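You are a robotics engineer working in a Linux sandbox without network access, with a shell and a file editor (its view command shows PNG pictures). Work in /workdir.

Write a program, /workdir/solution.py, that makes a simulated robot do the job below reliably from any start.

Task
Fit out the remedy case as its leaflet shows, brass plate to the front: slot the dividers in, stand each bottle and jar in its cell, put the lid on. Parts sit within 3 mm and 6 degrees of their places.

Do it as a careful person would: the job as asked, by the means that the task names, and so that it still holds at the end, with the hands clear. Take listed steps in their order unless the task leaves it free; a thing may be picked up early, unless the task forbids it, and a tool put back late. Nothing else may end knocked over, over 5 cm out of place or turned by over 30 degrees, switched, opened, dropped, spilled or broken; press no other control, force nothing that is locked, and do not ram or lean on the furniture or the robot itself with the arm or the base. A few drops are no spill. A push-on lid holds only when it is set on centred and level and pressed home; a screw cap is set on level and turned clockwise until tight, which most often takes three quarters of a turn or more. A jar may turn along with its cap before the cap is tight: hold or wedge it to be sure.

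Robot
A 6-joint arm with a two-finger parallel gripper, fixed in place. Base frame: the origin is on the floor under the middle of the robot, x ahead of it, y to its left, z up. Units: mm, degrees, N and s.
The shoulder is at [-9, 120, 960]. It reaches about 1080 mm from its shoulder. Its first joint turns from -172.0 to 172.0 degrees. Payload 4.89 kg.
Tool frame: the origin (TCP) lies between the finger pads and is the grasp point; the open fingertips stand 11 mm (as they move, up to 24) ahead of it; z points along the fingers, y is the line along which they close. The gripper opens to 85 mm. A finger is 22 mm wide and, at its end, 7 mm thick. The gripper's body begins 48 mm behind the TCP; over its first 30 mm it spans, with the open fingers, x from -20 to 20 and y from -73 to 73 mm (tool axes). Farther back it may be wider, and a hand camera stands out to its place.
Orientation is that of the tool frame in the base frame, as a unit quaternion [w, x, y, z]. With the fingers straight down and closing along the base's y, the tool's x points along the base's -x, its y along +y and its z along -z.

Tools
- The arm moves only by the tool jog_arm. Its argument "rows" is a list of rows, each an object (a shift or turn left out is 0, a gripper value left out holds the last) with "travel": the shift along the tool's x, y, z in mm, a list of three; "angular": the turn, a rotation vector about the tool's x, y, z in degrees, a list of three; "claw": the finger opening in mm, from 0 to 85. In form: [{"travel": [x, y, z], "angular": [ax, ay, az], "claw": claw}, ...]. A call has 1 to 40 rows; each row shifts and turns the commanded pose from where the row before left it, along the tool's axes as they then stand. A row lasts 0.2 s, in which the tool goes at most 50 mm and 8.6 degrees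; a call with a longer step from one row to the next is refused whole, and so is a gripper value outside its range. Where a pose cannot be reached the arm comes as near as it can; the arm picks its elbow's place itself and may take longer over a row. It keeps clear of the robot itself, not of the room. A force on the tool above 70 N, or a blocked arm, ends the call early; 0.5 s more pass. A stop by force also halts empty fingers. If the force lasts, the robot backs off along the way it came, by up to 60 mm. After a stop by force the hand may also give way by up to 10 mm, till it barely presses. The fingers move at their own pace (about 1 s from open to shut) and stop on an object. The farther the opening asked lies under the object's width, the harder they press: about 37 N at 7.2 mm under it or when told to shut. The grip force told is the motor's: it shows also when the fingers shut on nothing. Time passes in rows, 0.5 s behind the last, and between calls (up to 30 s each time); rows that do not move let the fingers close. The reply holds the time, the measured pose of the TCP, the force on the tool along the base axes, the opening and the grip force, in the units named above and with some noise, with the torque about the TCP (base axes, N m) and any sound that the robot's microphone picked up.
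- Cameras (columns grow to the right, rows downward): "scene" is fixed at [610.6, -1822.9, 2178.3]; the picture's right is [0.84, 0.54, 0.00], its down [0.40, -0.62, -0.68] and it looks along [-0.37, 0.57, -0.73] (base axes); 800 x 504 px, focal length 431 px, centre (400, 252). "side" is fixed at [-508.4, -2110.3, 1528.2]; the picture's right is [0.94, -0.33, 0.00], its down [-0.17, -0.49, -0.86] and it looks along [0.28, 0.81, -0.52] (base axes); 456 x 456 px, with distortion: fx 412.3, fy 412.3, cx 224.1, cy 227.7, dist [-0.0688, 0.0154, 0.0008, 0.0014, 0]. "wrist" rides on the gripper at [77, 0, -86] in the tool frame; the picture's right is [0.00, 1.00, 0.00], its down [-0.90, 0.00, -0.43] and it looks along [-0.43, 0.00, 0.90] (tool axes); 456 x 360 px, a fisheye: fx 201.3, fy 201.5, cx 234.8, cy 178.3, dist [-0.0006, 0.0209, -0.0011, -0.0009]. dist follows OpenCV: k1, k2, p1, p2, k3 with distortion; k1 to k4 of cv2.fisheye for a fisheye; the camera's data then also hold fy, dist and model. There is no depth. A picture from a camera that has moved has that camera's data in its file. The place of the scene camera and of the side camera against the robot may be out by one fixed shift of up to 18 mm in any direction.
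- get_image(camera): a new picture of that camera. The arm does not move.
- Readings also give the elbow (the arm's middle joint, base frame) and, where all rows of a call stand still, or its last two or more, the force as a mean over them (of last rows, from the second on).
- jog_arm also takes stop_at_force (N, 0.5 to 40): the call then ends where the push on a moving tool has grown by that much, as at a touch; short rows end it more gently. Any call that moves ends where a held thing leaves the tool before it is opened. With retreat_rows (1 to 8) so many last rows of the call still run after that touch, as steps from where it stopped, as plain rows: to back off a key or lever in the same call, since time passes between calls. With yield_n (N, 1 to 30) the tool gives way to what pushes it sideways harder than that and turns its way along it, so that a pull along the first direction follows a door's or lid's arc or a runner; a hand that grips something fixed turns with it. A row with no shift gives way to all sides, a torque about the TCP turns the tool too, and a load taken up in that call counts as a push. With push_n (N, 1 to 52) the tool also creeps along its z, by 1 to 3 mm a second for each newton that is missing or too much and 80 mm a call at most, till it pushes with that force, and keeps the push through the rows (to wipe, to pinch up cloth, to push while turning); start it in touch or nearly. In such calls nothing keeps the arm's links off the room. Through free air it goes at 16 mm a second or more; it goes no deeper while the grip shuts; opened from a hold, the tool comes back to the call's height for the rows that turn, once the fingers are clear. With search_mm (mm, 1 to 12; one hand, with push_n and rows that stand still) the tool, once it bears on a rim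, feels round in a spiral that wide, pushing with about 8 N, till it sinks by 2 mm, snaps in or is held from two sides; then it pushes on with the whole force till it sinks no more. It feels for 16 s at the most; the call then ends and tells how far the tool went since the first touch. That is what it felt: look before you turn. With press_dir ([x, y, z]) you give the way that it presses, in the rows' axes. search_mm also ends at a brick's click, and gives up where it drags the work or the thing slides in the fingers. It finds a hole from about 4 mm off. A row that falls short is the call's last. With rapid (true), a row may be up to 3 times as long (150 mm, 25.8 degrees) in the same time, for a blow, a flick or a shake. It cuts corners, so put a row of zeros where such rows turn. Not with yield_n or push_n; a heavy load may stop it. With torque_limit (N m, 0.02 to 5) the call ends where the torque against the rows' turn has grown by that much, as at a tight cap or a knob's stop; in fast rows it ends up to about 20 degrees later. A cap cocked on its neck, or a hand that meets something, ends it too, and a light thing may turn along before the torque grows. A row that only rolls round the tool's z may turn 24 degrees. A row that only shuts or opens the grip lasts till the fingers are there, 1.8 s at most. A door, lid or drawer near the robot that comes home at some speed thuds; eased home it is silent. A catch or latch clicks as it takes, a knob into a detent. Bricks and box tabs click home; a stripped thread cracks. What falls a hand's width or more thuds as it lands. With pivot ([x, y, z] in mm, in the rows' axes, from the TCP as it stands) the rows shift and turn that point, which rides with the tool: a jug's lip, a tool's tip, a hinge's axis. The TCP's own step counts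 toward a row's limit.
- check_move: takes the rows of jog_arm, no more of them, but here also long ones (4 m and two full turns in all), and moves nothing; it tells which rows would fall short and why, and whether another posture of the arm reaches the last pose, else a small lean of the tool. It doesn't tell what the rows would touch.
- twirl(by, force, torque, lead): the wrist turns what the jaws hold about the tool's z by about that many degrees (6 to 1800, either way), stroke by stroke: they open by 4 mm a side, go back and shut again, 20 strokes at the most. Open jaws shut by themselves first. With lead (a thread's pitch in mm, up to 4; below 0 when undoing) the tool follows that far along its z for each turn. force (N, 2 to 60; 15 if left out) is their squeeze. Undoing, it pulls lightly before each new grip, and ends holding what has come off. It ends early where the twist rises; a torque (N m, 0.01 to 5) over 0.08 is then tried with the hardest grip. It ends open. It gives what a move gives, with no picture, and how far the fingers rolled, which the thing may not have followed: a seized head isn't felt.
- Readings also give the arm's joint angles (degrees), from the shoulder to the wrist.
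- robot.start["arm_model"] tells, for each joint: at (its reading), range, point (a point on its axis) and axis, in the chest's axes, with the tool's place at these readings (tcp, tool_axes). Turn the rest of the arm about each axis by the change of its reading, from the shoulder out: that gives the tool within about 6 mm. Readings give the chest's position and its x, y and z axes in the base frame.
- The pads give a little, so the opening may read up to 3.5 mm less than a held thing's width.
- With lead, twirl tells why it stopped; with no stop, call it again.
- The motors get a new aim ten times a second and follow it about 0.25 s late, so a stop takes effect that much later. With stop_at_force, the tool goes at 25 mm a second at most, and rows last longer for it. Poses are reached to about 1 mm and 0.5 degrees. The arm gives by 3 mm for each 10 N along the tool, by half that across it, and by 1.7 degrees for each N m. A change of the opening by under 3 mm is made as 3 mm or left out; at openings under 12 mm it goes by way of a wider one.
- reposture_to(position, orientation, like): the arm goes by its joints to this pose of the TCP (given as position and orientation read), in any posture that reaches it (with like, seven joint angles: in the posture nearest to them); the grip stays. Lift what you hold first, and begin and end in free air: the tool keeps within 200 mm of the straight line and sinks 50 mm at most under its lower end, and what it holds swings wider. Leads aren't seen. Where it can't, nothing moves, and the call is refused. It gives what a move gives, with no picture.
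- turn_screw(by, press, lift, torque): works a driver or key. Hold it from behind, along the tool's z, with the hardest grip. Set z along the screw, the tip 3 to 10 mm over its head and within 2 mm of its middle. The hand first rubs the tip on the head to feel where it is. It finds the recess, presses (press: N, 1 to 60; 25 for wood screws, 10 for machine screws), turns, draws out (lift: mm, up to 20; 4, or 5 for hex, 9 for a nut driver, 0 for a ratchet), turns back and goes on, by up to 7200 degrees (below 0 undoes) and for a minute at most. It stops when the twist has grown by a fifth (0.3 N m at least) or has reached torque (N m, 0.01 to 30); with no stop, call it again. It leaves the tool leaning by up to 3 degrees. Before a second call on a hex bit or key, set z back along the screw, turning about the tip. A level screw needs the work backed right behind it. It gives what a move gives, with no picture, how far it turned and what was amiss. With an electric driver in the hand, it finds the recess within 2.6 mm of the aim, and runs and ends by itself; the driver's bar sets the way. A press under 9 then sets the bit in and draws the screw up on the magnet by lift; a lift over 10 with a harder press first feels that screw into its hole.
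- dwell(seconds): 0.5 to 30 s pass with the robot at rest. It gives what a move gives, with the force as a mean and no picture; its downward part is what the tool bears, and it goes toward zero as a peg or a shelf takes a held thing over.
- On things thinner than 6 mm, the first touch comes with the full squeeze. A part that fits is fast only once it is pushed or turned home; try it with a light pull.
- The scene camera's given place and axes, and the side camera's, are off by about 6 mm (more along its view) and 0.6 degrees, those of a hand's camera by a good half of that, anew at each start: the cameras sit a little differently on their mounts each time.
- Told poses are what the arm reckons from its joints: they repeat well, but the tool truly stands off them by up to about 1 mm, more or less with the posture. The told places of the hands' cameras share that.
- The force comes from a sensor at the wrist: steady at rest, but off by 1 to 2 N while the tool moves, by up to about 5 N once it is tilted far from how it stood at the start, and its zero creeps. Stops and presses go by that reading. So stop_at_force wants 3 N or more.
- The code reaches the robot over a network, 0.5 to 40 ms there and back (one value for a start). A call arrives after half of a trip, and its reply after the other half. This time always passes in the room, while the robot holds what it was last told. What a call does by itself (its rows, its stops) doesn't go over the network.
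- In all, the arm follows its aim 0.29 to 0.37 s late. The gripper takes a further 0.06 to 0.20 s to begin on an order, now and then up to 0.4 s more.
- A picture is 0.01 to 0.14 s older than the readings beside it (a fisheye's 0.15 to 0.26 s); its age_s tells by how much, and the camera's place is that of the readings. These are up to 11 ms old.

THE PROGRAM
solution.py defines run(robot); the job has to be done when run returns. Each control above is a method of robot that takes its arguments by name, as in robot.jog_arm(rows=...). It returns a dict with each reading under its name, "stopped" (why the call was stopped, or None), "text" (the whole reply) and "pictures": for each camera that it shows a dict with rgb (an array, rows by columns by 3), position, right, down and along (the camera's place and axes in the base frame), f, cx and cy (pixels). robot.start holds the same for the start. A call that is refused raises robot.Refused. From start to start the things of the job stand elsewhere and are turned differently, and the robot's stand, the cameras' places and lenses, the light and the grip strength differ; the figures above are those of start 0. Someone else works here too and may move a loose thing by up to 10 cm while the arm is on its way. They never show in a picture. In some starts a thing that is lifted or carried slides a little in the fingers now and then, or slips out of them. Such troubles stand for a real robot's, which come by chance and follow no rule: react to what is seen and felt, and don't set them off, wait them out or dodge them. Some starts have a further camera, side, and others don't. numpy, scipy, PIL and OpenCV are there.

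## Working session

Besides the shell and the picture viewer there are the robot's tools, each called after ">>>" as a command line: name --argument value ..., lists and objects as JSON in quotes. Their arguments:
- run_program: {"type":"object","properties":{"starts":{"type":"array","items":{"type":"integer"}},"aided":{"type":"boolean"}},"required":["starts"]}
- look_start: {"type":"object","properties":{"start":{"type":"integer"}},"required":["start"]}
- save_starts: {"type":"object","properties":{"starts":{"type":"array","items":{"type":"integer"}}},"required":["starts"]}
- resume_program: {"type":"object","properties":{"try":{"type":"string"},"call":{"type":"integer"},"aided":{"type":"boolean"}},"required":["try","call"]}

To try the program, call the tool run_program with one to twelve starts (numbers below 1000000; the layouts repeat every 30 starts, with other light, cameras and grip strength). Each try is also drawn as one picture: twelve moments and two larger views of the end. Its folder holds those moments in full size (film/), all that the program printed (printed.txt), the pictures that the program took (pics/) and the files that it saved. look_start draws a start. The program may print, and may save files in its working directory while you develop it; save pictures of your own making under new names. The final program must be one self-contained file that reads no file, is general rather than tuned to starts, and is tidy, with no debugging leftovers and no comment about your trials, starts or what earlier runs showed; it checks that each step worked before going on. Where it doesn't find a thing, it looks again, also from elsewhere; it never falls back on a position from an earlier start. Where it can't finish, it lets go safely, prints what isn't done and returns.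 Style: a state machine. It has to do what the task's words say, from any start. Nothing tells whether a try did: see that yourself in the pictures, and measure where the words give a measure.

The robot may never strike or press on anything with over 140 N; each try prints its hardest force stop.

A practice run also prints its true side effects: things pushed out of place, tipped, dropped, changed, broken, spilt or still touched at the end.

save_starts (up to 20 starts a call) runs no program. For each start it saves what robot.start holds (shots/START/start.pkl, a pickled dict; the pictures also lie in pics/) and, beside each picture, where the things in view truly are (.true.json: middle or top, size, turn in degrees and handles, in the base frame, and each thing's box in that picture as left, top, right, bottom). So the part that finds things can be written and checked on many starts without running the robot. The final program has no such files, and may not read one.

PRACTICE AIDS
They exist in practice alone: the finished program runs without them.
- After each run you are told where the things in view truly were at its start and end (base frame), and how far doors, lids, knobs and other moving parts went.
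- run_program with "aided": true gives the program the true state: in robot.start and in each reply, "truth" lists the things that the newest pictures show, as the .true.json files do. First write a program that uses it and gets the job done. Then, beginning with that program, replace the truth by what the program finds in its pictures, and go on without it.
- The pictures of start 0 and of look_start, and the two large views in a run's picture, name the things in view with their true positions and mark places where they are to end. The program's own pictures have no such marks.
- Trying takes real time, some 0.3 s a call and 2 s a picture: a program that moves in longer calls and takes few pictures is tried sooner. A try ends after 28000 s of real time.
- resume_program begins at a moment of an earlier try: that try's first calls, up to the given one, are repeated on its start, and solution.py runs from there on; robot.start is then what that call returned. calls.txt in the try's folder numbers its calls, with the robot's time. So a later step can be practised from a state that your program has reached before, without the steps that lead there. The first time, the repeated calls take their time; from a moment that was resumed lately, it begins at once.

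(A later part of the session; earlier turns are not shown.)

```bash
cd /workdir/src; cat a_head.py b_geom.py c_vision.py
```

```text
"""Fit out the remedy case: short dividers, long divider, bottles, jars, lid.

Everything is found with the wrist camera, by matching known outlines to the edges in its pictures.
Poses are 4 x 4 matrices in the base frame; units are mm, degrees and N. A thing's own frame has its
origin in the middle of its underside, z up. The case's x points from its brass plate to its back.
"""
from contextlib import suppress
from dataclasses import dataclass
from functools import cache
from itertools import islice, product
from operator import itemgetter

import cv2
import numpy as np
from numpy.linalg import inv, norm
from scipy import ndimage
from scipy.optimize import least_squares, linear_sum_assignment
from scipy.spatial.transform import Rotation


# ---------------------------------------------------------------------------------------------- poses

X, Y, Z = np.eye(3)
first = itemgetter(0)


def frame(at=(0, 0, 0), yaw=0.0, pitch=0.0, roll=0.0):
    pose = np.eye(4)
    pose[:3, :3] = Rotation.from_euler('ZYX', [yaw, pitch, roll], degrees=True).as_matrix()
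    pose[:3, 3] = at
    return pose


def nudge(step):
    """The pose for a shift and a rotation vector, given as six numbers."""
    pose = frame(step[:3])
    pose[:3, :3] = Rotation.from_rotvec(step[3:6], degrees=True).as_matrix()
    return pose


def difference(start, end):
    """Shift and rotation vector that lead from one pose to another, in the first one's axes."""
    step = inv(start) @ end
    return np.r_[step[:3, 3], Rotation.from_matrix(step[:3, :3]).as_rotvec(degrees=True)]


def halfway(start, end):
    return start @ nudge(difference(start, end) / 2)


def carry(pose, points):
    return np.asarray(points, float) @ pose[:3, :3].T + pose[:3, 3]


def origin(pose):
    return pose[:3, 3]


def heading(pose):
    return np.degrees(np.arctan2(-pose[0, 1], pose[1, 1]))


def is_upright(pose):
    return pose[2, 2] > 0.97


def raised(pose, by):
    return frame(by * Z) @ pose


def turned(pose, rotation, pivot):
    return nudge(np.r_[pivot, rotation]) @ frame(-pivot) @ pose


def gap(one, other):
    """Level distance between two poses."""
    return norm(origin(one)[:2] - origin(other)[:2])


def hand(at, yaw=0.0, tilt=0.0, roll=0.0):
    """Tool pose with the fingers down. A positive tilt lowers the camera's side."""
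    return frame(at, yaw, -tilt, roll) @ np.diag([-1.0, 1.0, -1.0, 1.0])


def block(pose, half, height):
    """The corners of a box that stands at a pose."""
    return carry(pose, list(product((-half[0], half[0]), (-half[1], half[1]), (0, height))))


def lattice(corner, opposite, spacing):
    """Points that fill a box, at most so far apart."""
    counts = np.ceil(abs(np.subtract(opposite, corner)) / spacing - 0.25).astype(int) + 1
    return np.stack(np.meshgrid(*map(np.linspace, corner, opposite, counts)), -1).reshape(-1, 3)

# --------------------------------------------------------------------------------------------- vision

FINGER_CORNER = (11.0, 0.0, 26.0)           # in the tool frame; the hand hides what lies below it in a picture
BRIGHTER = np.array([1.0, 1.0, 1.0]) / 3    # how the log colour changes from a dark box to its surroundings
BLUER = np.array([-1.0, 0.0, 1.0])          # the same from pale wood to the mat
DARK = 16.0                                 # added to all colours, so that the grain in shadows counts for less
FAINT_EDGE = 0.03                           # change of log colour per pixel that counts half


class View:
    """One picture of the wrist camera, a fisheye."""

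    def __init__(self, picture, tool, correction, gains):
        self.rgb = picture['rgb'].astype(np.float32) + DARK
        self.tool, self.gains = tool, gains
        self.focal = np.array([picture['f'], picture['fy']])
        self.centre = np.array([picture['cx'], picture['cy']])
        self.distortion = np.r_[picture['dist'][3::-1], 1.0]
        self.told = frame(picture['position'])
        axes = np.transpose([picture['right'], picture['down'], picture['along']])
        self.told[:3, :3] = Rotation.from_matrix(axes).as_matrix()
        self.pose = self.told @ nudge(correction)
        self.finger_row = self.project(carry(tool, FINGER_CORNER))[1]

    def project(self, points):
        local = (points - origin(self.pose)) @ self.pose[:3, :3]
        radius = np.hypot(local[..., 0], local[..., 1]) + 1e-9
        angle = np.arctan2(radius, local[..., 2])
        scale = angle * np.polyval(self.distortion, angle ** 2) / radius
        return local[..., :2] * scale[..., None] * self.focal + self.centre

    def shows(self, pixels, past_fingers=False):
        height, width = self.rgb.shape[:2]
        column, row = pixels[..., 0], pixels[..., 1]
        inside = (column > 3) & (column < width - 4) & (row > 3) & (row < (height if past_fingers else self.finger_row))
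        return inside & (norm((pixels - self.centre) / self.focal, axis=-1) < 1.08)

    def sample(self, pixels):
        """Colours at a grid or a list of pixels."""
        grid = pixels.reshape(len(pixels), -1, 2).astype(np.float32)
        colours = cv2.remap(self.rgb, grid, None, cv2.INTER_CUBIC, borderMode=cv2.BORDER_REPLICATE)
        return np.maximum(colours, DARK).reshape(*pixels.shape[:-1], 3)

    def colours(self, pose, points):
        """Colours at points that are given in a thing's frame."""
        return self.sample(self.project(carry(pose, points)))

    def balanced(self, colours):
        """Colours without the cast of the light and the camera."""
        return np.minimum(colours * self.gains, 255 + DARK)


@dataclass
class Edges:
    """Points on the edges of a thing, each with the edge's direction and the way out of the thing."""
    points: np.ndarray
    along: np.ndarray
    outward: np.ndarray

    def __add__(self, other):
        return Edges(np.vstack([self.points, other.points]), np.vstack([self.along, other.along]),
                     np.vstack([self.outward, other.outward]))

    def __getitem__(self, which):
        return Edges(self.points[which], self.along[which], self.outward[which])


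def joined(edges):
    return sum(edges[1:], edges[0])


def line(start, end, outward, count):
    start, end = np.array(start, float), np.array(end, float)
    points = start + ((np.arange(count) + 0.5) / count)[:, None] * (end - start)
    return Edges(points, np.tile((end - start) / norm(end - start), (count, 1)), np.tile(outward, (count, 1)))


def circle(centre, radius, count):
    angle = np.arange(count) * 2 * np.pi / count
    outward = np.c_[np.cos(angle), np.sin(angle), 0 * angle]
    return Edges(centre + radius * outward, np.cross(Z, outward), outward)


def side(half, height, outward):
    """The edge on one side of a level rectangle."""
    along = np.cross(Z, outward)
    middle = outward * np.r_[half, 0] + height * Z
    reach = along * np.r_[half, 0]
    return line(middle - reach, middle + reach, outward, 14)


def rectangle(half, height):
    return joined([side(half, height, outward) for outward in (X, Y, -X, -Y)])


def box_outline(half, height, steepest=np.inf):
    """Outline of a box, as a function of the place it is seen from; without far sides seen at too flat a slope."""
    def outline(eye):
        sides = []
        for outward in (X, Y, -X, -Y):
            beyond = abs(outward[:2]) @ half - outward @ eye
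            edge = side(half, height if beyond > 0 else 0, outward)
            sides.append(edge if beyond < steepest * (eye[2] - height) else edge[:0])
        return joined(sides)
    return outline


def cylinder_outline(radius, bottom, top, eye):
    """The two rims' visible halves and the two sides of an upright cylinder."""
    upper, lower = circle(top * Z, radius, 24), circle(bottom * Z, radius, 24)
    facing = upper.outward @ eye > radius
    edges = upper[~facing] + lower[facing]
    distance = norm(eye[:2])
    if distance > 1.5 * radius:
        for turn in np.array([-1, 1]) * np.degrees(np.arccos(radius / distance)):
            outward = carry(frame(yaw=turn), np.r_[eye[:2], 0] / distance)
            edges += line(radius * outward + bottom * Z, radius * outward + top * Z, outward, int((top - bottom) / 8))
    return edges


def edge_strength(slope, contrast):
    """Strength of a change of log colour: of any kind, or of the kind that contrast names."""
    return norm(slope, axis=-1) / np.sqrt(3) if contrast is None else np.maximum(slope @ contrast, 0)


def scan(views, edges, contrast, around, half, yaws=(0,), cell=2.0, count=1):
    """Try the level edges of a thing at every place in a window round a pose, in each of the yaws.

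    Gives the best poses, each with its score between 0 and 1.
    """
    reach = np.ceil(norm(edges.points[:, :2], axis=1).max() / cell).astype(int) + 1
    inner = np.ceil(np.array(half) / cell).astype(int)
    grid = cell * np.stack(np.meshgrid(*[np.arange(-n, n + 1) for n in inner + reach], [0], indexing='ij'), -1)[:, :, 0]
    slopes, maps = {}, {}
    for height in set(edges.points[:, 2]):
        slopes[height] = []
        for view in views:
            pixels = view.project(carry(around, grid + height * Z))
            flat = cv2.GaussianBlur(np.log(view.sample(pixels)), (0, 0), 0.8)
            slopes[height].append((np.gradient(flat, axis=0), np.gradient(flat, axis=1), view.shows(pixels)))

    def edge_map(height, direction):
        if (height, direction) not in maps:
            cos, sin = np.cos(direction * np.pi / 12), np.sin(direction * np.pi / 12)
            total, seen = 0, 0
            for down, right, shown in slopes[height]:
                across = edge_strength(cos * down + sin * right, contrast)
                strength = np.maximum(across - edge_strength(cos * right - sin * down, None), 0)
                total, seen = total + shown * np.sqrt(strength / (strength + 2 * FAINT_EDGE)), seen + shown
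            maps[height, direction] = (total / np.maximum(seen, min(len(views), 1.3))).astype(np.float32) ** 2
        return maps[height, direction]

    quarters = np.rint(np.arctan2(edges.outward[:, 1], edges.outward[:, 0]) * 2 / np.pi + 0.01).astype(int) % 4
    scores = []
    for yaw in yaws:
        turn = frame(yaw=yaw)
        cells = np.rint(carry(turn, edges.points)[:, :2] / cell).astype(int) + reach
        outward = carry(turn, edges.outward)
        directions = np.rint(np.arctan2(outward[:, 1], outward[:, 0]) * 12 / np.pi).astype(int) % 24
        sums = np.zeros((4, *(2 * inner + 1)), np.float32)
        for (i, j), height, direction, quarter in zip(cells, edges.points[:, 2], directions, quarters):
            sums[quarter] += edge_map(height, direction)[i:i + sums.shape[1], j:j + sums.shape[2]]
        scores.append(np.prod(sums / np.bincount(quarters)[:, None, None] + 0.03, axis=0) ** 0.25)
    best, best_yaw = np.max(scores, axis=0), np.argmax(scores, axis=0)
    peaks = np.argwhere(best == ndimage.maximum_filter(best, int(20 / cell) | 1))
    peaks = sorted(peaks, key=lambda peak: -best[tuple(peak)])[:count]
    return [(around @ frame(np.r_[(peak - inner) * cell, 0], yaws[best_yaw[tuple(peak)]]), best[tuple(peak)])
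            for peak in peaks]


class Crossings:
    """The edges that a picture shows near a thing's outline, looked for across that outline."""
    STEP = 0.25

    def __init__(self, view, pose, outline, contrast, reach, past_fingers=False):
        edges = outline(carry(inv(pose), origin(view.pose)))
        self.expected = len(edges.points)
        edges = edges[view.shows(view.project(carry(pose, edges.points)), past_fingers)]
        self.view, self.points = view, edges.points
        self.pixels = view.project(carry(pose, edges.points))
        along = view.project(carry(pose, edges.points + 0.1 * edges.along)) - self.pixels
        along /= norm(along, axis=1, keepdims=True)
        outward = view.project(carry(pose, edges.points + 0.1 * edges.outward)) - self.pixels
        self.normal = along[:, ::-1] * [1, -1]
        self.normal *= np.where(np.sum(self.normal * outward, 1, keepdims=True) < 0, -1, 1)
        self.offsets = np.arange(-reach, reach + self.STEP / 2, self.STEP)
        self.peaks = np.zeros((len(self.points), len(self.offsets)))
        self.blinded = 0        # how many points are lost in white
        if len(self.points):
            lines = self.pixels[:, None] + self.offsets[:, None] * self.normal[:, None]
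            colours = np.mean([view.sample(lines + k * along[:, None]) for k in (-1.5, -0.5, 0.5, 1.5)], axis=0)
            self.blinded = np.sum(view.sample(self.pixels).min(-1) > 240 + DARK)
            slope = ndimage.gaussian_filter1d(colours, 0.6 / self.STEP, axis=1, order=1, mode='nearest') / self.STEP
            slope /= 0.75 * ndimage.maximum_filter1d(colours, 25, axis=1)
            strength = edge_strength(slope, contrast)
            is_peak = strength == ndimage.maximum_filter1d(strength, 9, axis=1)
            doubt = FAINT_EDGE
            if contrast is not None:    # a box stands on plain ground: further edges just outside speak against it
                unrest = ndimage.maximum_filter1d(edge_strength(slope, None), 17, axis=1)
                doubt = doubt + 2 * ndimage.shift(unrest, (0, -20), order=0)
            self.peaks = is_peak * strength ** 2 / (strength ** 2 + doubt ** 2)

    def offset_at(self, pose):
        """How far, in pixels, each point moves across its edge when the thing has this pose."""
        return np.sum((self.view.project(carry(pose, self.points)) - self.pixels) * self.normal, axis=1)

    def support(self, width):
        """Peaks widened to bells, so that a point near an edge scores too."""
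        bell = -0.5 * (np.arange(-3 * width, 3 * width + 1e-6, self.STEP) / width) ** 2
        return np.exp(ndimage.grey_dilation(np.log(self.peaks + 1e-6), structure=bell[None], mode='nearest'))

    def nearest(self):
        """Offset and weight of the best edge close to each point."""
        weights = self.peaks * np.exp(-0.5 * self.offsets ** 2)
        return self.offsets[weights.argmax(1)], weights.max(1)


def fit(views, poses, outline, contrast, spread, pivot=(0, 0, 0), past_fingers=False):
    """Shift and turn a thing till its outline lies on the edges in the pictures.

    poses is its pose, or one pose for each view where it rides with the hand; spread is how far
    it may be off along and about each of its axes. Gives the correction, to be applied on the
    right of the pose, and the share of the outline that was found, of what can be seen.
    """
    poses = np.broadcast_to(poses, (len(views), 4, 4))
    spread = np.array(spread, float)
    random = np.random.default_rng(0)

    def correction(step):
        return frame(pivot) @ nudge(step * spread) @ frame(-np.array(pivot))

    step, share = np.zeros(6), 0.0
    for reach, width, scatter in ((24, 1.5, 0.6), (6, 0.75, 0.12), (4, 0.5, 0.03)):
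        found = [Crossings(view, pose @ correction(step), outline, contrast, reach, past_fingers)
                 for view, pose in zip(views, poses)]
        if sum(len(each.points) for each in found) < 0.3 * found[0].expected:
            return correction(step), 0.0
        slopes = np.stack([np.concatenate([each.offset_at(pose @ correction(step + 0.01 * axis)) / 0.01
                                           for each, pose in zip(found, poses)]) for axis in np.eye(6)])
        support = np.vstack([each.support(width) for each in found])
        rows = np.arange(len(support))
        mean, cloud = np.zeros(6), scatter * np.eye(6)
        for size in (4000, 800, 400, 400, 400, 400):
            tries = mean + random.standard_normal((size, 6)) @ cloud
            columns = np.clip(np.rint((tries @ slopes + reach) / Crossings.STEP), 0, support.shape[1] - 1).astype(int)
            scores = support[rows, columns].mean(1) - 0.01 * np.sum((step + tries) ** 2, axis=1)
            best = tries[np.argsort(-scores)[:24]]
            mean, share = best[:6].mean(0), scores.max()
            cloud = np.linalg.cholesky(np.cov(best.T) + 1e-8 * np.eye(6)).T
        step = step + mean
    return correction(step), share / (1 - 0.65 * sum(each.blinded for each in found) / len(rows))
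```

```bash
cd /workdir/src; cat d_things.py e_arm.py
```

```text
# --------------------------------------------------------------------------------------------- things

MAT_HALF, MAT_HEIGHT = (160.0, 390.0), 12.0
CASE_HALF = (49.0, 109.0)
CASE_FLOOR, CASE_SHOULDER, CASE_LIP = 10.0, 48.0, 57.0
CASE_OUTLINE = box_outline(CASE_HALF, CASE_SHOULDER, steepest=0.36)
LID_TOP, HANDLE_HEIGHT, HANDLE_RADIUS = 51.0, 81.0, 6.0

# The leaflet's plan: name, cell (x, y in the case) and colour of each bottle, then of each jar.
# The dots on the floor of the case have the same colours.
RED, BLUE, YELLOW, GREEN, WHITE = (198, 72, 62), (75, 98, 145), (210, 155, 40), (92, 125, 62), (208, 180, 158)
VIOLET, ORANGE, PINK, AMBER, CORK = (110, 68, 120), (185, 85, 26), (200, 116, 124), (88, 52, 32), (145, 105, 75)
PLAN = (
    ('hawthorn bottle', (20, 80), RED), ('valerian bottle', (20, 40), BLUE), ('arnica bottle', (20, 0), YELLOW),
    ('thyme bottle', (20, -40), GREEN), ('yarrow bottle', (20, -80), WHITE),
    ('violet jar', (-20, 80), VIOLET), ('marigold jar', (-20, 40), ORANGE), ('sage jar', (-20, 0), GREEN),
    ('rose jar', (-20, -40), PINK), ('linden jar', (-20, -80), YELLOW),
)
DOTS = joined([circle((*cell, CASE_FLOOR), 11.0, 20) for _, cell, _ in PLAN])


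@dataclass(frozen=True)
class VesselShape:
    """Shape of a bottle or jar: a body, a stopper on it, and a coloured disc on top."""
    radius: float
    foot: float
    shoulder: float
    stopper_radius: float
    neck: float
    height: float
    disc_radius: float
    label: float = None

    def outline(self, eye):
        body = cylinder_outline(self.radius, self.foot, self.shoulder, eye)
        if self.label:
            band = circle(self.label * Z, self.radius, 24)
            body += band[band.outward @ eye > 2 * self.radius]
        for height in (self.neck, self.height):
            sight = body.points + (eye - body.points) * ((height - body.points[:, 2:]) / (eye[2] - body.points[:, 2:]))
            body = body[norm(sight[:, :2], axis=1) > self.stopper_radius + 1]
        return body + self.top_outline(eye)

    def top_outline(self, eye):
        stopper = cylinder_outline(self.stopper_radius, self.neck, self.height, eye)
        return stopper + circle(self.height * Z, self.disc_radius, 24)

    def radius_at(self, height):
        return np.interp(height, (self.shoulder, self.neck), (self.radius, self.stopper_radius))

    def side_edges(self):
        """Its edges as seen from the side of x, each with the direction from which it shows as its way out."""
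        edges = [line((0, way * self.radius_at(low), low), (0, way * self.radius_at(high), high), X, count)
                 for way, (low, high, count) in product((-1, 1), ((0, self.shoulder, 7), (self.neck, self.height, 3)))]
        arcs = [(0, 1, X), (self.neck, 1, X + Z), (self.height, 1, X + Z), (0, -1, -Z), (self.height, -1, Z)]
        for height, way, facing in arcs + ([(7, 1, X), (self.label, 1, X)] if self.label else []):
            ring = circle(height * Z, self.radius_at(height), 12)
            edges.append(Edges(ring.points, ring.along, np.tile(facing, (12, 1)))[way * ring.outward[:, 0] > 0.1])
        return joined(edges)

    def patches(self):
        """Points on and round it as seen from that side, whence each shows, and how its colour and darkness count there."""
        bands = ((13, 1, 0), (25, 1, 0), (37, 1, 0))
        bands += ((3, -0.3, 0.7), (51, -0.7, 1.5), (69, 1, 0)) if self.label else ((4, 0.5, -0.5), (51, 1, -1), (72, -1, 0))
        patches = [(self.radius_at(height) * carry(frame(yaw=yaw), X) + height * Z, X, signs)
                   for (height, *signs), yaw in product(bands, (-35, 0, 35))]
        patches += [((0, way * (self.radius_at(height) + 5), height), X + Z * (height < 50), (-1, 0))
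                    for way, height in product((-1, 1), (8, 24, 40, 72))]
        patches += [((0, 0, self.height), Z, (5, 0)), ((0, 0, -14), X, (-1, 0)), ((0, 0, self.height + 12), X, (-1, 0))]
        return [np.array(each, float) for each in zip(*patches)]


BOTTLE = VesselShape(radius=15.9, foot=1.0, shoulder=47.0, stopper_radius=10.3, neck=60.0, height=78.0, disc_radius=10.3,
                     label=43.5)
JAR = VesselShape(radius=16.5, foot=1.0, shoulder=52.0, stopper_radius=11.0, neck=63.0, height=80.0, disc_radius=8.9)
VESSEL_RINGS = circle(1.0 * Z, 16.3, 24) + circle(50.0 * Z, 16.3, 24) + circle(79.5 * Z, 10.2, 48)    # of both, roughly


def hue(colour):
    """Colour without its brightness, as two numbers."""
    return np.log(colour) @ np.array([[1.0, -1.0, 0.0], [0.5, 0.5, -1.0]]).T


def vessel_colours(views, pose, past_fingers=False):
    """Colours seen on the top, the shoulder, the stopper's side and the label of a vessel, as four lists."""
    patches = [[], [], [], []]
    for view in views:
        eye = carry(inv(pose), origin(view.pose))
        angles = np.arctan2(eye[1], eye[0]) + np.radians([-50, -25, 0, 25, 50])
        facing = np.c_[np.cos(angles), np.sin(angles), 0 * angles]
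        side_on = norm(eye[:2]) > 0.25 * (eye[2] - 70)
        for patch, radius, height in zip(patches[:4 if side_on else 2], (4, 15, 10.5, 16), (79, 53, 71, 25)):
            pixels = view.project(carry(pose, radius * facing + height * Z))
            patch.extend(view.balanced(view.sample(pixels))[view.shows(pixels, past_fingers)])
    return [np.reshape(patch, (-1, 3)) for patch in patches]


def glare(colours):
    """How much colours may be washed out, from 0 to 1."""
    return np.clip((colours.max(-1) - 225) / 30, 0, 1)


def colour_balance(views, case):
    """Gains for red, green and blue that give the dots in the case the colours of the plan."""
    seen = np.array([view.colours(case, [(*cell, CASE_FLOOR) for _, cell, _ in PLAN]) for view in views])
    ratios = np.log((np.array([colour for *_, colour in PLAN]) + DARK) / seen)[glare(seen) < 1]
    gains = np.exp(ratios.sum(0) / (len(ratios) + 5))
    return gains / gains.min()


def hue_miss(colours, wanted):
    """How far each seen colour is from the wanted one, and how far it can be trusted. Glare and blur may only bleach it."""
    washed = glare(colours)
    pale = (1 - washed[..., None]) * hue(np.array(WHITE) + DARK)
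    hues, full = hue(colours) - pale, hue(np.array(wanted) + DARK) - pale
    depth = np.clip(np.sum(hues * full, -1) / (np.sum(full * full, -1) + 1e-6), 0.65 - 0.55 * washed, 1.25)
    return np.minimum(norm((hues - depth[..., None] * full) * [1.0, 0.6], axis=-1), 0.4), 1 - 0.7 * washed


def colour_miss(seen, expected):
    """How far patches of seen colours are from the expected ones."""
    total, count = 0.0, 0.0
    for colours, wanted, weight in zip(seen, expected, (3.0, 1.0, 1.0, 1.0)):
        if len(colours):
            miss, trust = hue_miss(colours, wanted)
            total, count = total + weight * np.mean(trust * miss), count + weight * np.mean(trust)
    if not (len(seen[0]) and len(seen[1])):
        return 1.0
    darker = np.log(np.median(seen[0].sum(1)) / np.median(seen[1].sum(1)))
    wanted = np.log((sum(expected[0]) + 3 * DARK) / (sum(expected[1]) + 3 * DARK))
    return total / count + 0.15 * np.clip(max(wanted - darker - 0.25, darker - wanted - 0.5), 0, 0.5)


def find_dots(view, around, half, cell=3.0):
    """Pose of the empty case by the pattern of dots on its floor, and how well the colours agree (up to 1)."""
    reach, inner = int(90 / cell), np.ceil(np.array(half) / cell).astype(int)
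    grid = cell * np.stack(np.meshgrid(*[np.arange(-n, n + 1) for n in inner + reach], [0], indexing='ij'), -1)[:, :, 0]
    pixels = view.project(carry(around, grid + CASE_FLOOR * Z))
    hues = cv2.GaussianBlur((hue(view.sample(pixels)) * view.shows(pixels)[..., None]).astype(np.float32), (0, 0), 1.0)
    spots = np.array([(*spot, 0) for _, spot, _ in PLAN] + [(x, y, 0) for x in (-20, 20) for y in (-60, -20, 20, 60)])
    pattern = hue(np.array([colour for *_, colour in PLAN]) + DARK)
    pattern = np.vstack([pattern - pattern.mean(0), np.zeros((8, 2))]).astype(np.float32)
    best = (around, -1.0)
    for yaw in range(-180, 180, 4):
        cells = np.rint(carry(frame(yaw=yaw), spots)[:, :2] / cell).astype(int) + reach
        seen = np.stack([hues[i:i + 2 * inner[0] + 1, j:j + 2 * inner[1] + 1] for i, j in cells])
        seen -= seen.mean(0)
        match = np.einsum('kijc,kc->ij', seen, pattern) / np.sqrt(np.einsum('kijc,kijc->ij', seen, seen) + 0.1)
        peak = np.unravel_index(match.argmax(), match.shape)
        if match[peak] / norm(pattern) > best[1]:
            best = (around @ frame(np.r_[(peak - inner) * cell, 0], yaw), match[peak] / norm(pattern))
    return best


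def calibrate(views, poses):
    """From views of the dots, each with the pose it gave: the case's pose and the camera's correction."""
    case, correction = poses[0], np.zeros(6)
    for _ in range(3):
        found = [Crossings(view, pose, lambda eye: DOTS, None, 4) for view, pose in zip(views, poses)]
        edges = [each.nearest() for each in found]

        def errors(unknown):
            misses = []
            for each, (offset, weight) in zip(found, edges):
                each.view.pose = each.view.told @ nudge(unknown[4:])
                misses.append((each.offset_at(case @ frame(unknown[:3], unknown[3])) - offset) * weight)
            return np.concatenate(misses + [unknown[4:] / [4, 4, 4, 0.4, 0.4, 0.4]])

        solved = least_squares(errors, np.r_[0, 0, 0, 0, correction], loss='soft_l1', f_scale=0.5)
        case, correction = case @ frame(solved.x[:3], solved.x[3]), solved.x[4:]
        poses = [case] * len(views)
    return case, correction


class Rim:
    """The look of the case's rim from above its two ends. Later pictures are laid on it to see how the case has moved."""
    CELL = 0.5
    GRID = np.moveaxis(np.mgrid[-60:60.1:CELL, -120:120.1:CELL, 52:53][..., 0], 0, -1)

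    def __init__(self, views, case):
        self.pattern = self.flatten(views, case)
        beyond = np.max(abs(self.GRID[..., :2]) - CASE_HALF, axis=-1)
        self.band = ((beyond > -9) & (beyond < 3) & (abs(self.GRID[..., 1]) > 20)).astype(np.uint8)

    def flatten(self, views, case):
        halves = []
        for view in views:
            grey = np.log(view.colours(case, self.GRID).mean(-1))
            detail = cv2.GaussianBlur(grey, (0, 0), 1.0) - cv2.GaussianBlur(grey, (0, 0), 4.0)
            halves.append(detail / np.sqrt(cv2.GaussianBlur(detail ** 2, (0, 0), 8.0) + FAINT_EDGE ** 2))
        return np.where(self.GRID[..., 1] > 0, *halves).astype(np.float32)

    def find(self, views, guess):
        """How well the rim is recognised (up to 1) and the case's pose, which must be within 2 mm of the guess."""
        try:
            match, warp = cv2.findTransformECC(self.pattern, self.flatten(views, guess), np.eye(2, 3, dtype=np.float32),
                                               cv2.MOTION_EUCLIDEAN, (3, 40, 1e-4), self.band, 3)
        except cv2.error:
            return 0.0, guess
        middle = (np.array(self.band.shape[::-1]) - 1) / 2
        y, x = (warp @ np.r_[middle, 1] - middle) * self.CELL
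        return match, guess @ frame((x, y, 0), -np.degrees(np.arcsin(warp[1, 0])))


def handle_outline(eye):
    """The two sides of the lid's handle."""
    middle = HANDLE_HEIGHT * Z
    across = np.cross(Y, eye - middle)
    across /= norm(across)
    return joined([line(middle + HANDLE_RADIUS * outward - 32 * Y, middle + HANDLE_RADIUS * outward + 32 * Y, outward, 10)
                   for outward in (across, -across)])


def lid_outline(eye):
    return box_outline(CASE_HALF, LID_TOP)(eye) + handle_outline(eye)


def handle_shows(views, lid):
    """Whether the handle's place has more green in it than the lid's top. Brass has, and so has its glare."""
    def green(xs, height):
        points = [(x, y, height) for x in xs for y in range(-30, 31, 10)]
        return np.log([view.colours(lid, points) for view in views]) @ (-1, 2, -1)
    return np.percentile(green(range(-5, 6), HANDLE_HEIGHT), 75) > np.median(green((-36, 36), LID_TOP)) + 0.2


def find_box(views, half, height, contrast, around, window, yaws):
    """The box of this size in a window round a pose: the share of its outline that was found, and its pose."""
    found = []
    for guess, _ in scan(views, rectangle(half, height) + rectangle(half, 0), contrast, around, window, yaws, count=6):
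        correction, share = fit(views, guess, box_outline(half, height), contrast, (8, 8, 0, 0, 0, 3))
        found.append((share, guess @ correction))
    return max(found, key=first)


def find_lid(views, around, window):
    """The lid's pose in a window round a pose, or None."""
    edges = rectangle(CASE_HALF, LID_TOP) + rectangle(CASE_HALF, 0) + handle_outline(1000 * Z)
    found = [(0.4, None)]
    for guess, _ in scan(views, edges, None, around, window, range(-90, 90, 3), count=8):
        correction, share = fit(views, guess, lid_outline, None, (8, 8, 0, 0, 0, 3))
        if handle_shows(views, guess @ correction):
            found.append((share, guess @ correction))
    return max(found, key=first)[1]


PLATE_HEIGHT, PLATE_HALF_THICK = 40.0, 1.5
PLATE_MIDDLE = PLATE_HEIGHT / 2 * Z


def plate_outline(half_length):
    """Outline of a divider, which is long along its x: both top edges and, seen from beside, the two ends."""
    def outline(eye):
        corners = np.array([[-half_length, 0, PLATE_HEIGHT], [half_length, 0, PLATE_HEIGHT]])
        edges = [line(*(corners + PLATE_HALF_THICK * outward), outward, 20) for outward in (Y, -Y)]
        if abs(eye[1]) > 30:
            edges += [line(corner, corner - 24 * Z, outward, 5) for corner, outward in zip(corners, (-X, X))]
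        return joined(edges)
    return outline


def plate_tip_outline(half_length):
    """What shows of a divider in the hand: the sides of its top edge, and the end that points away from the hand."""
    def outline(eye):
        tip = np.array([-half_length, 0, 0 if eye[0] < -half_length else PLATE_HEIGHT])
        top = np.array([[-half_length, 0, PLATE_HEIGHT], [0, 0, PLATE_HEIGHT]])
        sides = [line(*(top + PLATE_HALF_THICK * outward), outward, 8) for outward in (Y, -Y)]
        return joined(sides + [line(tip - 0.1 * Y, tip + 0.1 * Y, -X - Z * (tip[2] == 0), 10)])
    return outline


def plate_sides(half_length, notches, notch_span):
    """The edges of both faces of a divider: at its bottom, its top, each of its ends and its notches."""
    def pair(start, end, outward, count):
        return joined([line((start[0], y, start[1]), (end[0], y, end[1]), outward, count)
                       for y in (-PLATE_HALF_THICK, PLATE_HALF_THICK)])

    sides = [pair((-half_length, z), (half_length, z), way * Z, 6 + int(half_length / 12))
             for z, way in ((0, -1), (PLATE_HEIGHT, 1))]
    sides += [pair((way * half_length, 0), (way * half_length, PLATE_HEIGHT), way * X, 5) for way in (-1, 1)]
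    return sides + [joined([pair(*[(x + 2 * way, z) for z in notch_span], -way * X, 1 + 4 // len(notches))
                            for x, way in product(notches, (-1, 1))])]

# ------------------------------------------------------------------------------------------------ arm

TIP = 24.0                                   # the shut fingertips stand this far ahead of the TCP
WIDEST = 85.0                                # opening of the fingers
CAMERA = np.array([77.0, 0.0, -86.0])        # place of the wrist camera in the tool frame
HAND_CORNERS = np.array([(x, y, TIP) for x in (-11, 11) for y in (-30, 30)]
                        + [(x, y, -48) for x in (-20, 20) for y in (-73, 73)]
                        + [(105, y, -66) for y in (-25, 25)])
WRIST = circle(-290 * Z, 55.0, 8).points     # its far end
GIVE = 0.15                                  # of the arm across the tool, in mm for each N
HEADROOM = 104.0                             # over the mat, clear of all that stands on it till the lid is on


class Trouble(Exception):
    """A step did not work out."""


class Dropped(Trouble):
    """The held part has left the fingers."""


class Missing(Trouble):
    """A thing is not where it was expected."""


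class OutOfReach(Trouble):
    """The arm cannot get to a pose."""


class Stuck(Trouble):
    """A part that was let go in the case is not home."""


def tip(opening):
    """How far the fingertips stand ahead of the TCP."""
    return TIP - 13.0 * (opening / WIDEST) ** 2.6


@cache
def hand_shape(opening):
    """Points that fill the fingers, their links, the gripper's body, the wrist and the camera."""
    inner, end = opening / 2, tip(opening)
    fingers = np.vstack([lattice((-width, inner, end - start - length), (width, inner + thick, end - start), 7.0)
                         for start, length, width, thick in ((0, 20, 11, 7), (22, 12, 11, 14), (36, 7, 13, 23),
                                                             (46, 26, 18, 32))])
    rest = (((-20, -68, -78), (20, 68, -48)), ((-45, -45, -200), (45, 45, -80)), ((25, -27, -110), (107, 27, -62)))
    return np.vstack([fingers, fingers * (1, -1, 1)] + [lattice(*corners, 7.0) for corners in rest])


def drawn_back(pose, by):
    """The pose, shifted toward the robot."""
    return frame(-by * np.r_[origin(pose)[:2], 0] / norm(origin(pose)[:2])) @ pose


def at_ease(pose):
    """The tool pose at the same place with the fingers down and the camera toward the robot."""
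    return hand(origin(pose), np.degrees(np.arctan2(pose[1, 3], pose[0, 3])))


def lean(tool):
    """How far the fingers point away from straight down."""
    return np.degrees(np.arccos(np.clip(-tool[2, 2], -1, 1)))


def leant(tool, factor):
    """The tool pose with its lean scaled by a factor."""
    axis = np.cross(tool[:3, 2], Z)
    return turned(tool, (factor - 1) * lean(tool) * axis / (norm(axis) + 1e-9), origin(tool))


def twist(tool):
    return norm(difference(at_ease(tool), tool)[3:])


class Arm:
    """Moves the tool along straight lines between poses and takes pictures."""

    def __init__(self, robot):
        self.robot = robot
        self.note(robot.start)
        self.aim = self.pose                # the commanded pose, from which rows are counted
        self.correction = np.zeros(6)       # of the camera's told place, in its own axes
        self.gains = np.ones(3)             # that balance its colours
        self.mat = None                     # pose of its middle, once that is known
        self.table = 750.0
        self.headroom = HEADROOM
        self.load = np.zeros((0, 3))        # corners of the held part in the tool frame

    def note(self, reply):
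        self.pose = frame(reply['position'])
        self.pose[:3, :3] = Rotation.from_quat(np.roll(reply['orientation'], -1)).as_matrix()
        self.opening = reply['opening']
        self.force = np.array(reply.get('mean force', reply['ft_force']))

    def rows(self, way, step, turn=8.0):
        rows, start = [], self.aim
        for end in way:
            change = difference(start, end)
            count = int(np.ceil(max(norm(change[:3]) / step, norm(change[3:]) / turn) - 1e-4))
            for i in range(count):
                part = difference(nudge(change * i / count), nudge(change * (i + 1) / count))
                rows.append({'travel': part[:3].tolist(), 'angular': part[3:].tolist()})
            start = end
        return rows or [{}]

    def reaches(self, *way):
        rows = self.rows(way, 400.0, 60.0)
        return 'every row is in reach' in self.robot.check_move(rows=rows)['text']

    def move(self, *way, step=40.0, turn=8.0, touch=None, opening=None, rest=0):
        """Go through the poses, at most step mm a row. With touch, stop at that force and tell whether it came."""
        rows = self.rows(way, step, turn) + [{}] * rest
        if opening is not None:
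            rows[0] = dict(rows[0], claw=opening)
        for done in range(0, len(rows), 40):
            reply = self.robot.jog_arm(rows=rows[done:done + 40], **({'stop_at_force': touch} if touch else {}))
            self.note(reply)
            stopped = reply['stopped'] or next((key for key in reply if key.startswith('out of reach')), None)
            if stopped:
                self.aim = self.pose
                if 'left the tool' in stopped:
                    raise Dropped('the part slipped out of the fingers')
                if 'as much as was asked' in stopped:
                    return True
                raise Trouble(stopped)
        self.aim = way[-1]
        lag = difference(self.aim, self.pose)
        if not touch and (norm(lag[:3]) > 1.2 or norm(lag[3:]) > 0.7):
            self.aim = self.pose
        return False

    def settle(self, pose):
        """Take up what the arm falls short of a pose in free air."""
        for _ in range(4):
            lag = difference(pose, self.pose)
            if abs(lag[:3]).max() < 0.4 and abs(lag[3:]).max() < 0.3:
                break
            self.aim = self.aim @ nudge(0.7 * lag * (abs(lag) > 0.2))
            self.move(pose)

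    def grip(self, opening):
        self.note(self.robot.jog_arm(rows=[{'claw': min(opening, WIDEST)}]))

    def ease(self, free_force):
        """Give way along the closing line till the held part no longer bears on the side of its slot."""
        for _ in range(3):
            push = (self.force - free_force) @ self.pose[:3, 1]
            if abs(push) < 1.5:
                break
            self.move(self.aim @ frame((GIVE * push + 0.3 * np.sign(push)) * Y), rest=2)

    def keep_over(self, corners):
        self.headroom = max(HEADROOM, corners[:, 2].max() + 12 - self.table)

    def clear(self, pose):
        """The pose, raised as far as it takes to pass over everything with the hand and what it holds."""
        lowest = carry(pose, np.vstack([HAND_CORNERS, self.load]))[:, 2].min()
        return raised(pose, max(0.0, self.table + self.headroom - lowest))

    def rise(self):
        top = self.clear(self.aim)
        easier = (self.clear(drawn_back(pose, 15.0)) for pose in (top, leant(top, 0.5), halfway(top, at_ease(top))))
        self.move(next((pose for pose in (top, *easier) if self.reaches(pose)), top), step=15.0)

    def has_room(self, pose):
        """Whether the hand keeps off the wall to the left of the mat and off the leaflet, which leans behind it."""
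        if self.mat is None:
            return True
        x, y, z = carry(inv(self.mat) @ pose, np.vstack([HAND_CORNERS, WRIST])).T
        return y.max() < 560 and not np.any((x > 225) & (x > z + 175) & (y < 210))

    def route(self, pose, *beyond):
        """A way over everything to the place above a pose, from which the further poses are in reach; or None."""
        middle = halfway(self.aim, pose)
        for via in (middle, drawn_back(middle, 110.0), drawn_back(at_ease(middle), 50.0), leant(middle, 0.0)):
            way = [self.clear(each) for each in (self.aim, halfway(self.aim, via), via, halfway(via, pose), pose)]
            if all(map(self.has_room, (*way[2:], *beyond))) and self.reaches(*way, *beyond):
                return way
        return None

    def travel(self, pose, **options):
        way = self.route(pose)
        if way is None:
            raise OutOfReach('there is no way to a pose')
        self.move(*way, **options)

    def picture(self):
        return View(self.robot.get_image(camera='wrist')['pictures']['wrist'], self.pose, self.correction, self.gains)

    def look(self, at, distance, yaw, tilt=0.0, roll=0.0, opening=None):
        """Picture of a point, along the fingers. If need be, the hand leans back toward the robot or tilts less."""
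        outward = np.r_[at[:2], 0] / norm(at[:2])
        for share, back in product((1.0, 0.4), (0, 8, 16, 24, 32, 42)):
            pose = nudge(np.r_[at, back * np.cross(outward, Z)]) @ hand((0, 0, 0), yaw, share * tilt, share * roll)
            pose = pose @ frame(-CAMERA - distance * Z)
            way = self.route(pose)
            if way:
                self.move(*way, opening=opening, rest=1)
                return self.picture()
        raise OutOfReach('no viewpoint is in reach')
```

```bash
cd /workdir/src; cat f_parts.py
```

```text
# ---------------------------------------------------------------------------------------------- parts

FREE_SPOTS = ((-100, 0), (-100, -40), (100, 0))     # on the mat, in the case's frame
FLAT = frame((0, 20, 8), roll=90)                   # a divider just over such a spot


def on_mat(attitude, spots, yaws):
    return [frame((*spot, 0), yaw) @ attitude for spot, yaw in product(spots, yaws)]


class Part:
    """A part of the job: where it is, where it belongs, and how it is seen, held and put in."""
    axis = Z                     # the one that tells most about how it lies
    approach_opening = 20.0      # of the fingers round the part
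    shut = 0.0                   # opening asked for to hold it
    well_in = 15.0               # this near its seat, it is guided the rest of the way
    seating_force = 5.0
    second_tries = ()            # shifts to try, one after another, where it does not go in

    def __init__(self, name, goal, half, height, width):
        self.name, self.goal, self.height, self.width = name, goal, height, width
        self.middle, self.half = height / 2 * Z, np.r_[half, height / 2]
        self.corners = block(np.eye(4), half, height)
        self.landmarks = self.corners[[0, 1, 4]]     # points that tell its poses apart
        self.core = self.middle[None]                # points deep inside it
        self.pose = None         # where it stands
        self.home = None         # where it is set down if it cannot go in as it is held
        self.left_at = None      # where it was set down, till it is held again
        self.done = False
        self.tried = []          # poses at which it was hunted down in vain since it was last held
        self.setbacks = self.hunts = 0

    def top(self, pose):
        return carry(pose, self.height * Z)

    def blocks(self):
        """Its shape for the hand to keep clear of."""
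        return [self.corners]

    def bedded(self, pose, ground):
        """A pose in which it was seen or let go, as it will have come to rest."""
        return pose

    def show_pose(self, seat):
        """Where it is held for a last look before it goes in."""
        return seat

    def measure_held(self, view, pose):
        """How far it is off its expected pose in the fingers."""
        return np.eye(4)

    def enter(self, arm, seat, held):
        """Bring it into the mouth of its seat. Gives the seat as felt, or None if it is blocked."""
        entry = raised(seat, CASE_LIP + 6 + arm.table - origin(seat)[2]) @ inv(held)
        if arm.move(entry, step=5.0, touch=5.0):
            return None
        arm.settle(entry)
        return seat


class Divider(Part):
    axis = Y
    second_tries = ((0, 0), (0, 0.9), (0, -0.9))
    half_length: float
    doubt: float                 # how far it may be off along its length as it goes in
    grip_choices: tuple          # place along it, tilt of the hand and lean in the slot

    def __init__(self, name, goal, rack, slot):
        super().__init__(name, goal, (self.half_length, PLATE_HALF_THICK), PLATE_HEIGHT, 3.2)
        self.rack, self.slot = rack, slot
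        self.outline = plate_outline(self.half_length)
        half = self.half * (1, 0, 1)
        self.core = self.middle + lattice((10 - half[0]) * X, (half[0] - 10) * X, 10.0)
        self.face = self.middle + lattice(1 - half, half - 1, 11.0) * (1, 0, 1)
        self.skin = np.vstack([self.middle + lattice(half * start, half * end, 5.0) for start, end in
                               ((-1, X - Z), (-1, Z - X), (X - Z, 1), (Z - X, 1))] + [self.face])

    def bedded(self, pose, ground):
        """Exactly flat if it is nearly so and nothing props it up."""
        normal = pose[:3, 1] * np.sign(pose[2, 1])
        flat = turned(pose, np.degrees(np.cross(normal, Z)), carry(pose, self.middle))
        inside = lattice((5 - self.half_length, 0, 5), (self.half_length - 5, 0, PLATE_HEIGHT - 5), 5.0)
        heights = ground.clearance(carry(flat, inside)[:, None])
        if normal[2] > 0.96 and np.ptp(heights) < 1.5 or normal[2] > 0.992:
            return raised(flat, np.clip(PLATE_HALF_THICK - np.median(heights), -3, 3))
        return raised(pose, np.clip(-ground.clearance(carry(pose, self.corners), at_best=True), 0, 3))

    def holds(self):
        return plate_holds(self.half_length)

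    def deep_grip(self, along, tilt):
        """The deepest grip that leaves the fingers inside one cell of the case."""
        slope, across = np.tan(np.radians(abs(tilt))), 22 * np.cos(np.radians(tilt))
        depth = min(24.0, (32 - across) / max(slope, 1e-3))
        toward_camera = 1.0 if tilt >= 0 else -1.0
        lowest_corner = (along + toward_camera * (depth * slope - across) / 2, 0, self.height - depth)
        return hand(lowest_corner, 0, tilt) @ frame((-11 * toward_camera, 0, -TIP))

    def grips(self, others):
        """Poses in its slot, which lets it lean a little, each with a grip."""
        for along, tilt, lean in self.grip_choices:
            yield self.rack.pose @ self.slot @ frame(4 * Z, roll=lean) @ frame(-4 * Z), self.deep_grip(along, tilt)

    def enter(self, arm, seat, held):
        """Dip the near end behind the lip, bring it up to the wall, and only then lower the far end."""
        dip = 6.0
        slant = np.degrees(np.arcsin(8.0 / self.half_length))

        def tool(inward, rise, slant):
            at_lip = (inward - self.half_length, 0, CASE_LIP - CASE_FLOOR + rise)
            return seat @ frame(at_lip, pitch=-slant) @ frame((self.half_length, 0, -dip)) @ inv(held)

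        entry = tool(self.doubt + 1.5, dip + 6, slant)
        if arm.move(arm.clear(entry), step=20.0) or arm.move(entry, step=5.0, touch=5.0):
            return None
        arm.settle(entry)
        if arm.move(tool(self.doubt + 1.5, 0, slant), step=1.5, touch=4.0):
            return None
        arm.move(tool(-self.doubt, 0, slant), step=0.5, touch=4.0)
        seat = seat @ frame(difference(tool(-1.0, 0, slant) @ held, arm.aim @ held)[0] * X)
        way = [tool(-1.0, 0, slant * share) for share in (0.5, 0)] + [tool(0.0, -5, 0)]
        return None if arm.move(*way, step=1.5, turn=slant / 10, touch=5.0) else seat

    def seen_seated(self, views, seat):
        correction, share = fit(views, seat, self.outline, None, (0, 1.5, 2, 0, 1, 0), pivot=PLATE_HEIGHT * Z)
        return share > 0.4 and abs(origin(correction)[1]) < 2.0

    def press_points(self):
        return [(x, 0, self.height) for x in (20 - self.half_length, self.half_length - 20)]


class ShortDivider(Divider):
    half_length = 40.5
    notches, notch_span = (0,), (20, 40)
    doubt = 1.0
    grip_choices = ((14, 0, 0), (14, 10, 0), (14, 20, 0))

    def stances(self):
        """Lists of poses to set it down in, the most useful first: upright, flat with its top to the front, others."""
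        any_yaw = range(-180, 180, 45)
        return [on_mat(np.eye(4), FREE_SPOTS, any_yaw), on_mat(FLAT, FREE_SPOTS[:2], (-45, -90, -135)),
                on_mat(FLAT, FREE_SPOTS, any_yaw), on_mat(frame(PLATE_HEIGHT * Z, roll=180), FREE_SPOTS[:2], (-90, 90))]

    def show_pose(self, seat):
        return seat @ frame(15 * X)

    def measure_held(self, view, pose):
        correction, share = fit([view], pose, plate_tip_outline(self.half_length), None, (4, 1.5, 0, 0, 0, 0))
        return frame(origin(correction) * X) if share > 0.4 else np.eye(4)


class LongDivider(Divider):
    half_length = 100.5
    notches, notch_span = (-60, -20, 20, 60), (0, 20)
    doubt = 4.0
    grip_choices = ((0, 0, 0), (0, -20, 0), (40, -20, 0), (0, -35, 0), (40, -35, 0), (40, -45, 0), (40, -35, 6),
                    (40, -45, 6))

    def stances(self):
        """Lists of poses to set it down in, the most useful first: upright, slanting out of an end of the case, flat."""
        slanting = [[frame((0, 66 * end, CASE_FLOOR + 13), roll=54 * end) @ frame((20, self.half_length * end, 0), -90, roll=90)]
                    for end in (1, -1)]
        return [on_mat(np.eye(4), FREE_SPOTS, (-90, 90)), *slanting, on_mat(FLAT, FREE_SPOTS, (-90, 90))]


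class Vessel(Part):
    approach_opening = 40.0
    shut = 10.0
    well_in = 28.0
    second_tries = ((0, 0), (2, 0), (-2, 0), (0, 1.5), (0, -1.5))

    def __init__(self, name, cell, colour):
        is_bottle = name.endswith('bottle')
        self.shape = BOTTLE if is_bottle else JAR
        self.colours = (colour, AMBER, colour, colour) if is_bottle else (colour, colour, CORK, colour)
        super().__init__(name, frame((*cell, CASE_FLOOR)), (17, 17), self.shape.height, 2 * self.shape.stopper_radius)
        self.landmarks = self.core = np.outer((10, 40, 70), Z)
        self.skin = np.vstack([circle(height * Z, self.shape.radius_at(height), 16).points
                               for height in np.linspace(0, self.height, 11)])

    def blocks(self):
        shape = self.shape
        return [(circle(0 * Z, radius, 12) + circle(height * Z, radius, 12)).points
                for radius, height in ((shape.radius, shape.shoulder + 4), (shape.stopper_radius, shape.height))]

    def bedded(self, pose, ground):
        """Exactly upright or level if it is nearly so, and with its y level."""
        axis = pose[:3, 2] * (1, 1, abs(pose[2, 2]) > 0.1)
        if is_upright(pose):
            pose = frame(self.top(pose) - self.height * Z, heading(ground.middle))
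            return raised(pose, -ground.clearance(origin(pose)[None]))
        yaw, pitch = np.degrees([np.arctan2(axis[1], axis[0]), np.arccos(axis[2])])
        pose = frame(carry(pose, self.middle), yaw, pitch) @ frame(-self.middle)
        return raised(pose, np.clip(-ground.clearance(carry(pose, self.skin), at_best=True), -2, 4))

    def holds(self):
        return vessel_holds(self.shape)

    def stances(self):
        """Lists of poses to set it down in, the most useful first: upright, lying across the front, lying anyhow."""
        any_yaw, lying = range(-180, 180, 30), frame(self.shape.radius * Z, pitch=90) @ frame(-self.middle)
        return [on_mat(np.eye(4), FREE_SPOTS, any_yaw)] + [on_mat(lying @ frame(yaw=yaw), FREE_SPOTS[:2], yaws) for yaws, yaw
                                                           in product(((-120, -90, 90, 120), any_yaw), (0, 180))]

    def look(self, arm):
        return arm.look(self.top(self.pose @ frame((-15, 0, 0))), 150.0, heading(self.pose),
                        opening=self.approach_opening)

    def measure(self, views):
        correction, share = fit(views, self.pose, self.shape.outline, None, (6, 6, 0, 0, 0, 0), past_fingers=True)
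        pose = self.pose @ correction
        colours = vessel_colours(views, pose, past_fingers=True)
        return pose if share > 0.3 and colour_miss(colours, self.colours) < 0.3 else None

    def grips(self, others):
        """By the stopper, with the fingers turned away from close neighbours."""
        def room(yaw):
            fingers = carry(self.pose @ frame(yaw=yaw), [(0, 28, 0), (0, -28, 0)])[:, :2]
            return min([28.0] + [norm(fingers - origin(other)[:2], axis=1).min() for other in others])

        for tilt in (0, 10):
            yaw = max((0, 30, -30, 60, -60, 90), key=room)
            yield self.pose, hand((0, 0, self.height - 16), yaw, tilt) @ frame(-TIP * Z)

    def measure_held(self, view, pose):
        correction, share = fit([view], pose, self.shape.outline, None, (3, 1.5, 5, 1.5, 6, 0),
                                pivot=(0, 0, self.height - 8), past_fingers=True)
        return correction if share > 0.35 and gap(correction, np.eye(4)) > 3.5 else np.eye(4)

    def seen_seated(self, views, seat):
        correction, share = fit(views, seat, self.shape.top_outline, None, (4, 4, 6, 0, 0, 0))
        return share > 0.35 and norm(origin(correction)) < 4.5

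    def press_points(self):
        return [(0, 0, self.height)]


class Lid(Part):
    approach_opening = 40.0
    well_in = 4.5
    seating_force = 10.0
    second_tries = ((0, 0), (-1.2, 0), (1.2, 0), (0, 1.2), (0, -1.2))

    def __init__(self):
        super().__init__('lid', frame(CASE_SHOULDER * Z), CASE_HALF, 87.0, 12.0)

    def blocks(self):
        return [block(np.eye(4), CASE_HALF, LID_TOP), block(np.eye(4), (HANDLE_RADIUS, 55), self.height)]

    def look(self, arm):
        return arm.look(carry(self.pose, (0, 0, LID_TOP)), 240.0, heading(self.pose) - 90, opening=self.approach_opening)

    def measure(self, views):
        correction, share = fit(views, self.pose, lid_outline, None, (6, 6, 0, 0, 0, 3))
        pose = self.pose @ correction
        return pose if share > 0.5 and handle_shows(views, pose) else None

    def grips(self, others):
        """By the handle, a round bar, so the hand may lean toward the robot."""
        for lean in (0, 10, 20):
            yield self.pose, frame(HANDLE_HEIGHT * Z, pitch=-lean) @ hand((0, 0, 0), -90) @ frame((0, 0, 18 - TIP))

    def measure_held(self, view, pose):
        correction, share = fit([view], pose, box_outline(CASE_HALF, LID_TOP), None, (3, 5, 5, 5, 5, 3),
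                                pivot=HANDLE_HEIGHT * Z)
        return correction if share > 0.55 else np.eye(4)

    def seen_seated(self, views, seat):
        correction, share = fit(views, seat, lid_outline, None, (3, 3, 5, 2, 3, 2), pivot=LID_TOP * Z)
        return share > 0.45 and norm(carry(correction, self.corners) - self.corners, axis=1).max() < 4.0

    def press_points(self):
        return [(x, y, LID_TOP) for x, y in ((-25, 85), (25, 85), (25, -85), (-25, -85))]


@dataclass(eq=False)
class Rack:
    """A wooden block with slots for dividers; usual is where it tends to stand beside the case."""
    half: tuple
    height: float
    usual: tuple
    pose: np.ndarray = None


def all_parts():
    """The parts in the leaflet's order."""
    short_rack, long_rack = Rack((49.5, 76.0), 13.0, (36, 250, 0)), Rack((12.5, 109.0), 12.0, (128, 250, 0))
    parts = [ShortDivider(f'short divider {n + 1}', frame((0, y, CASE_FLOOR)), short_rack, frame((0, y, 3)))
             for n, y in enumerate((-60, -20, 20, 60))]
    parts.append(LongDivider('long divider', frame(CASE_FLOOR * Z, -90), long_rack, frame(3 * Z, -90)))
    return parts + [Vessel(*entry) for entry in PLAN] + [Lid()]
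```

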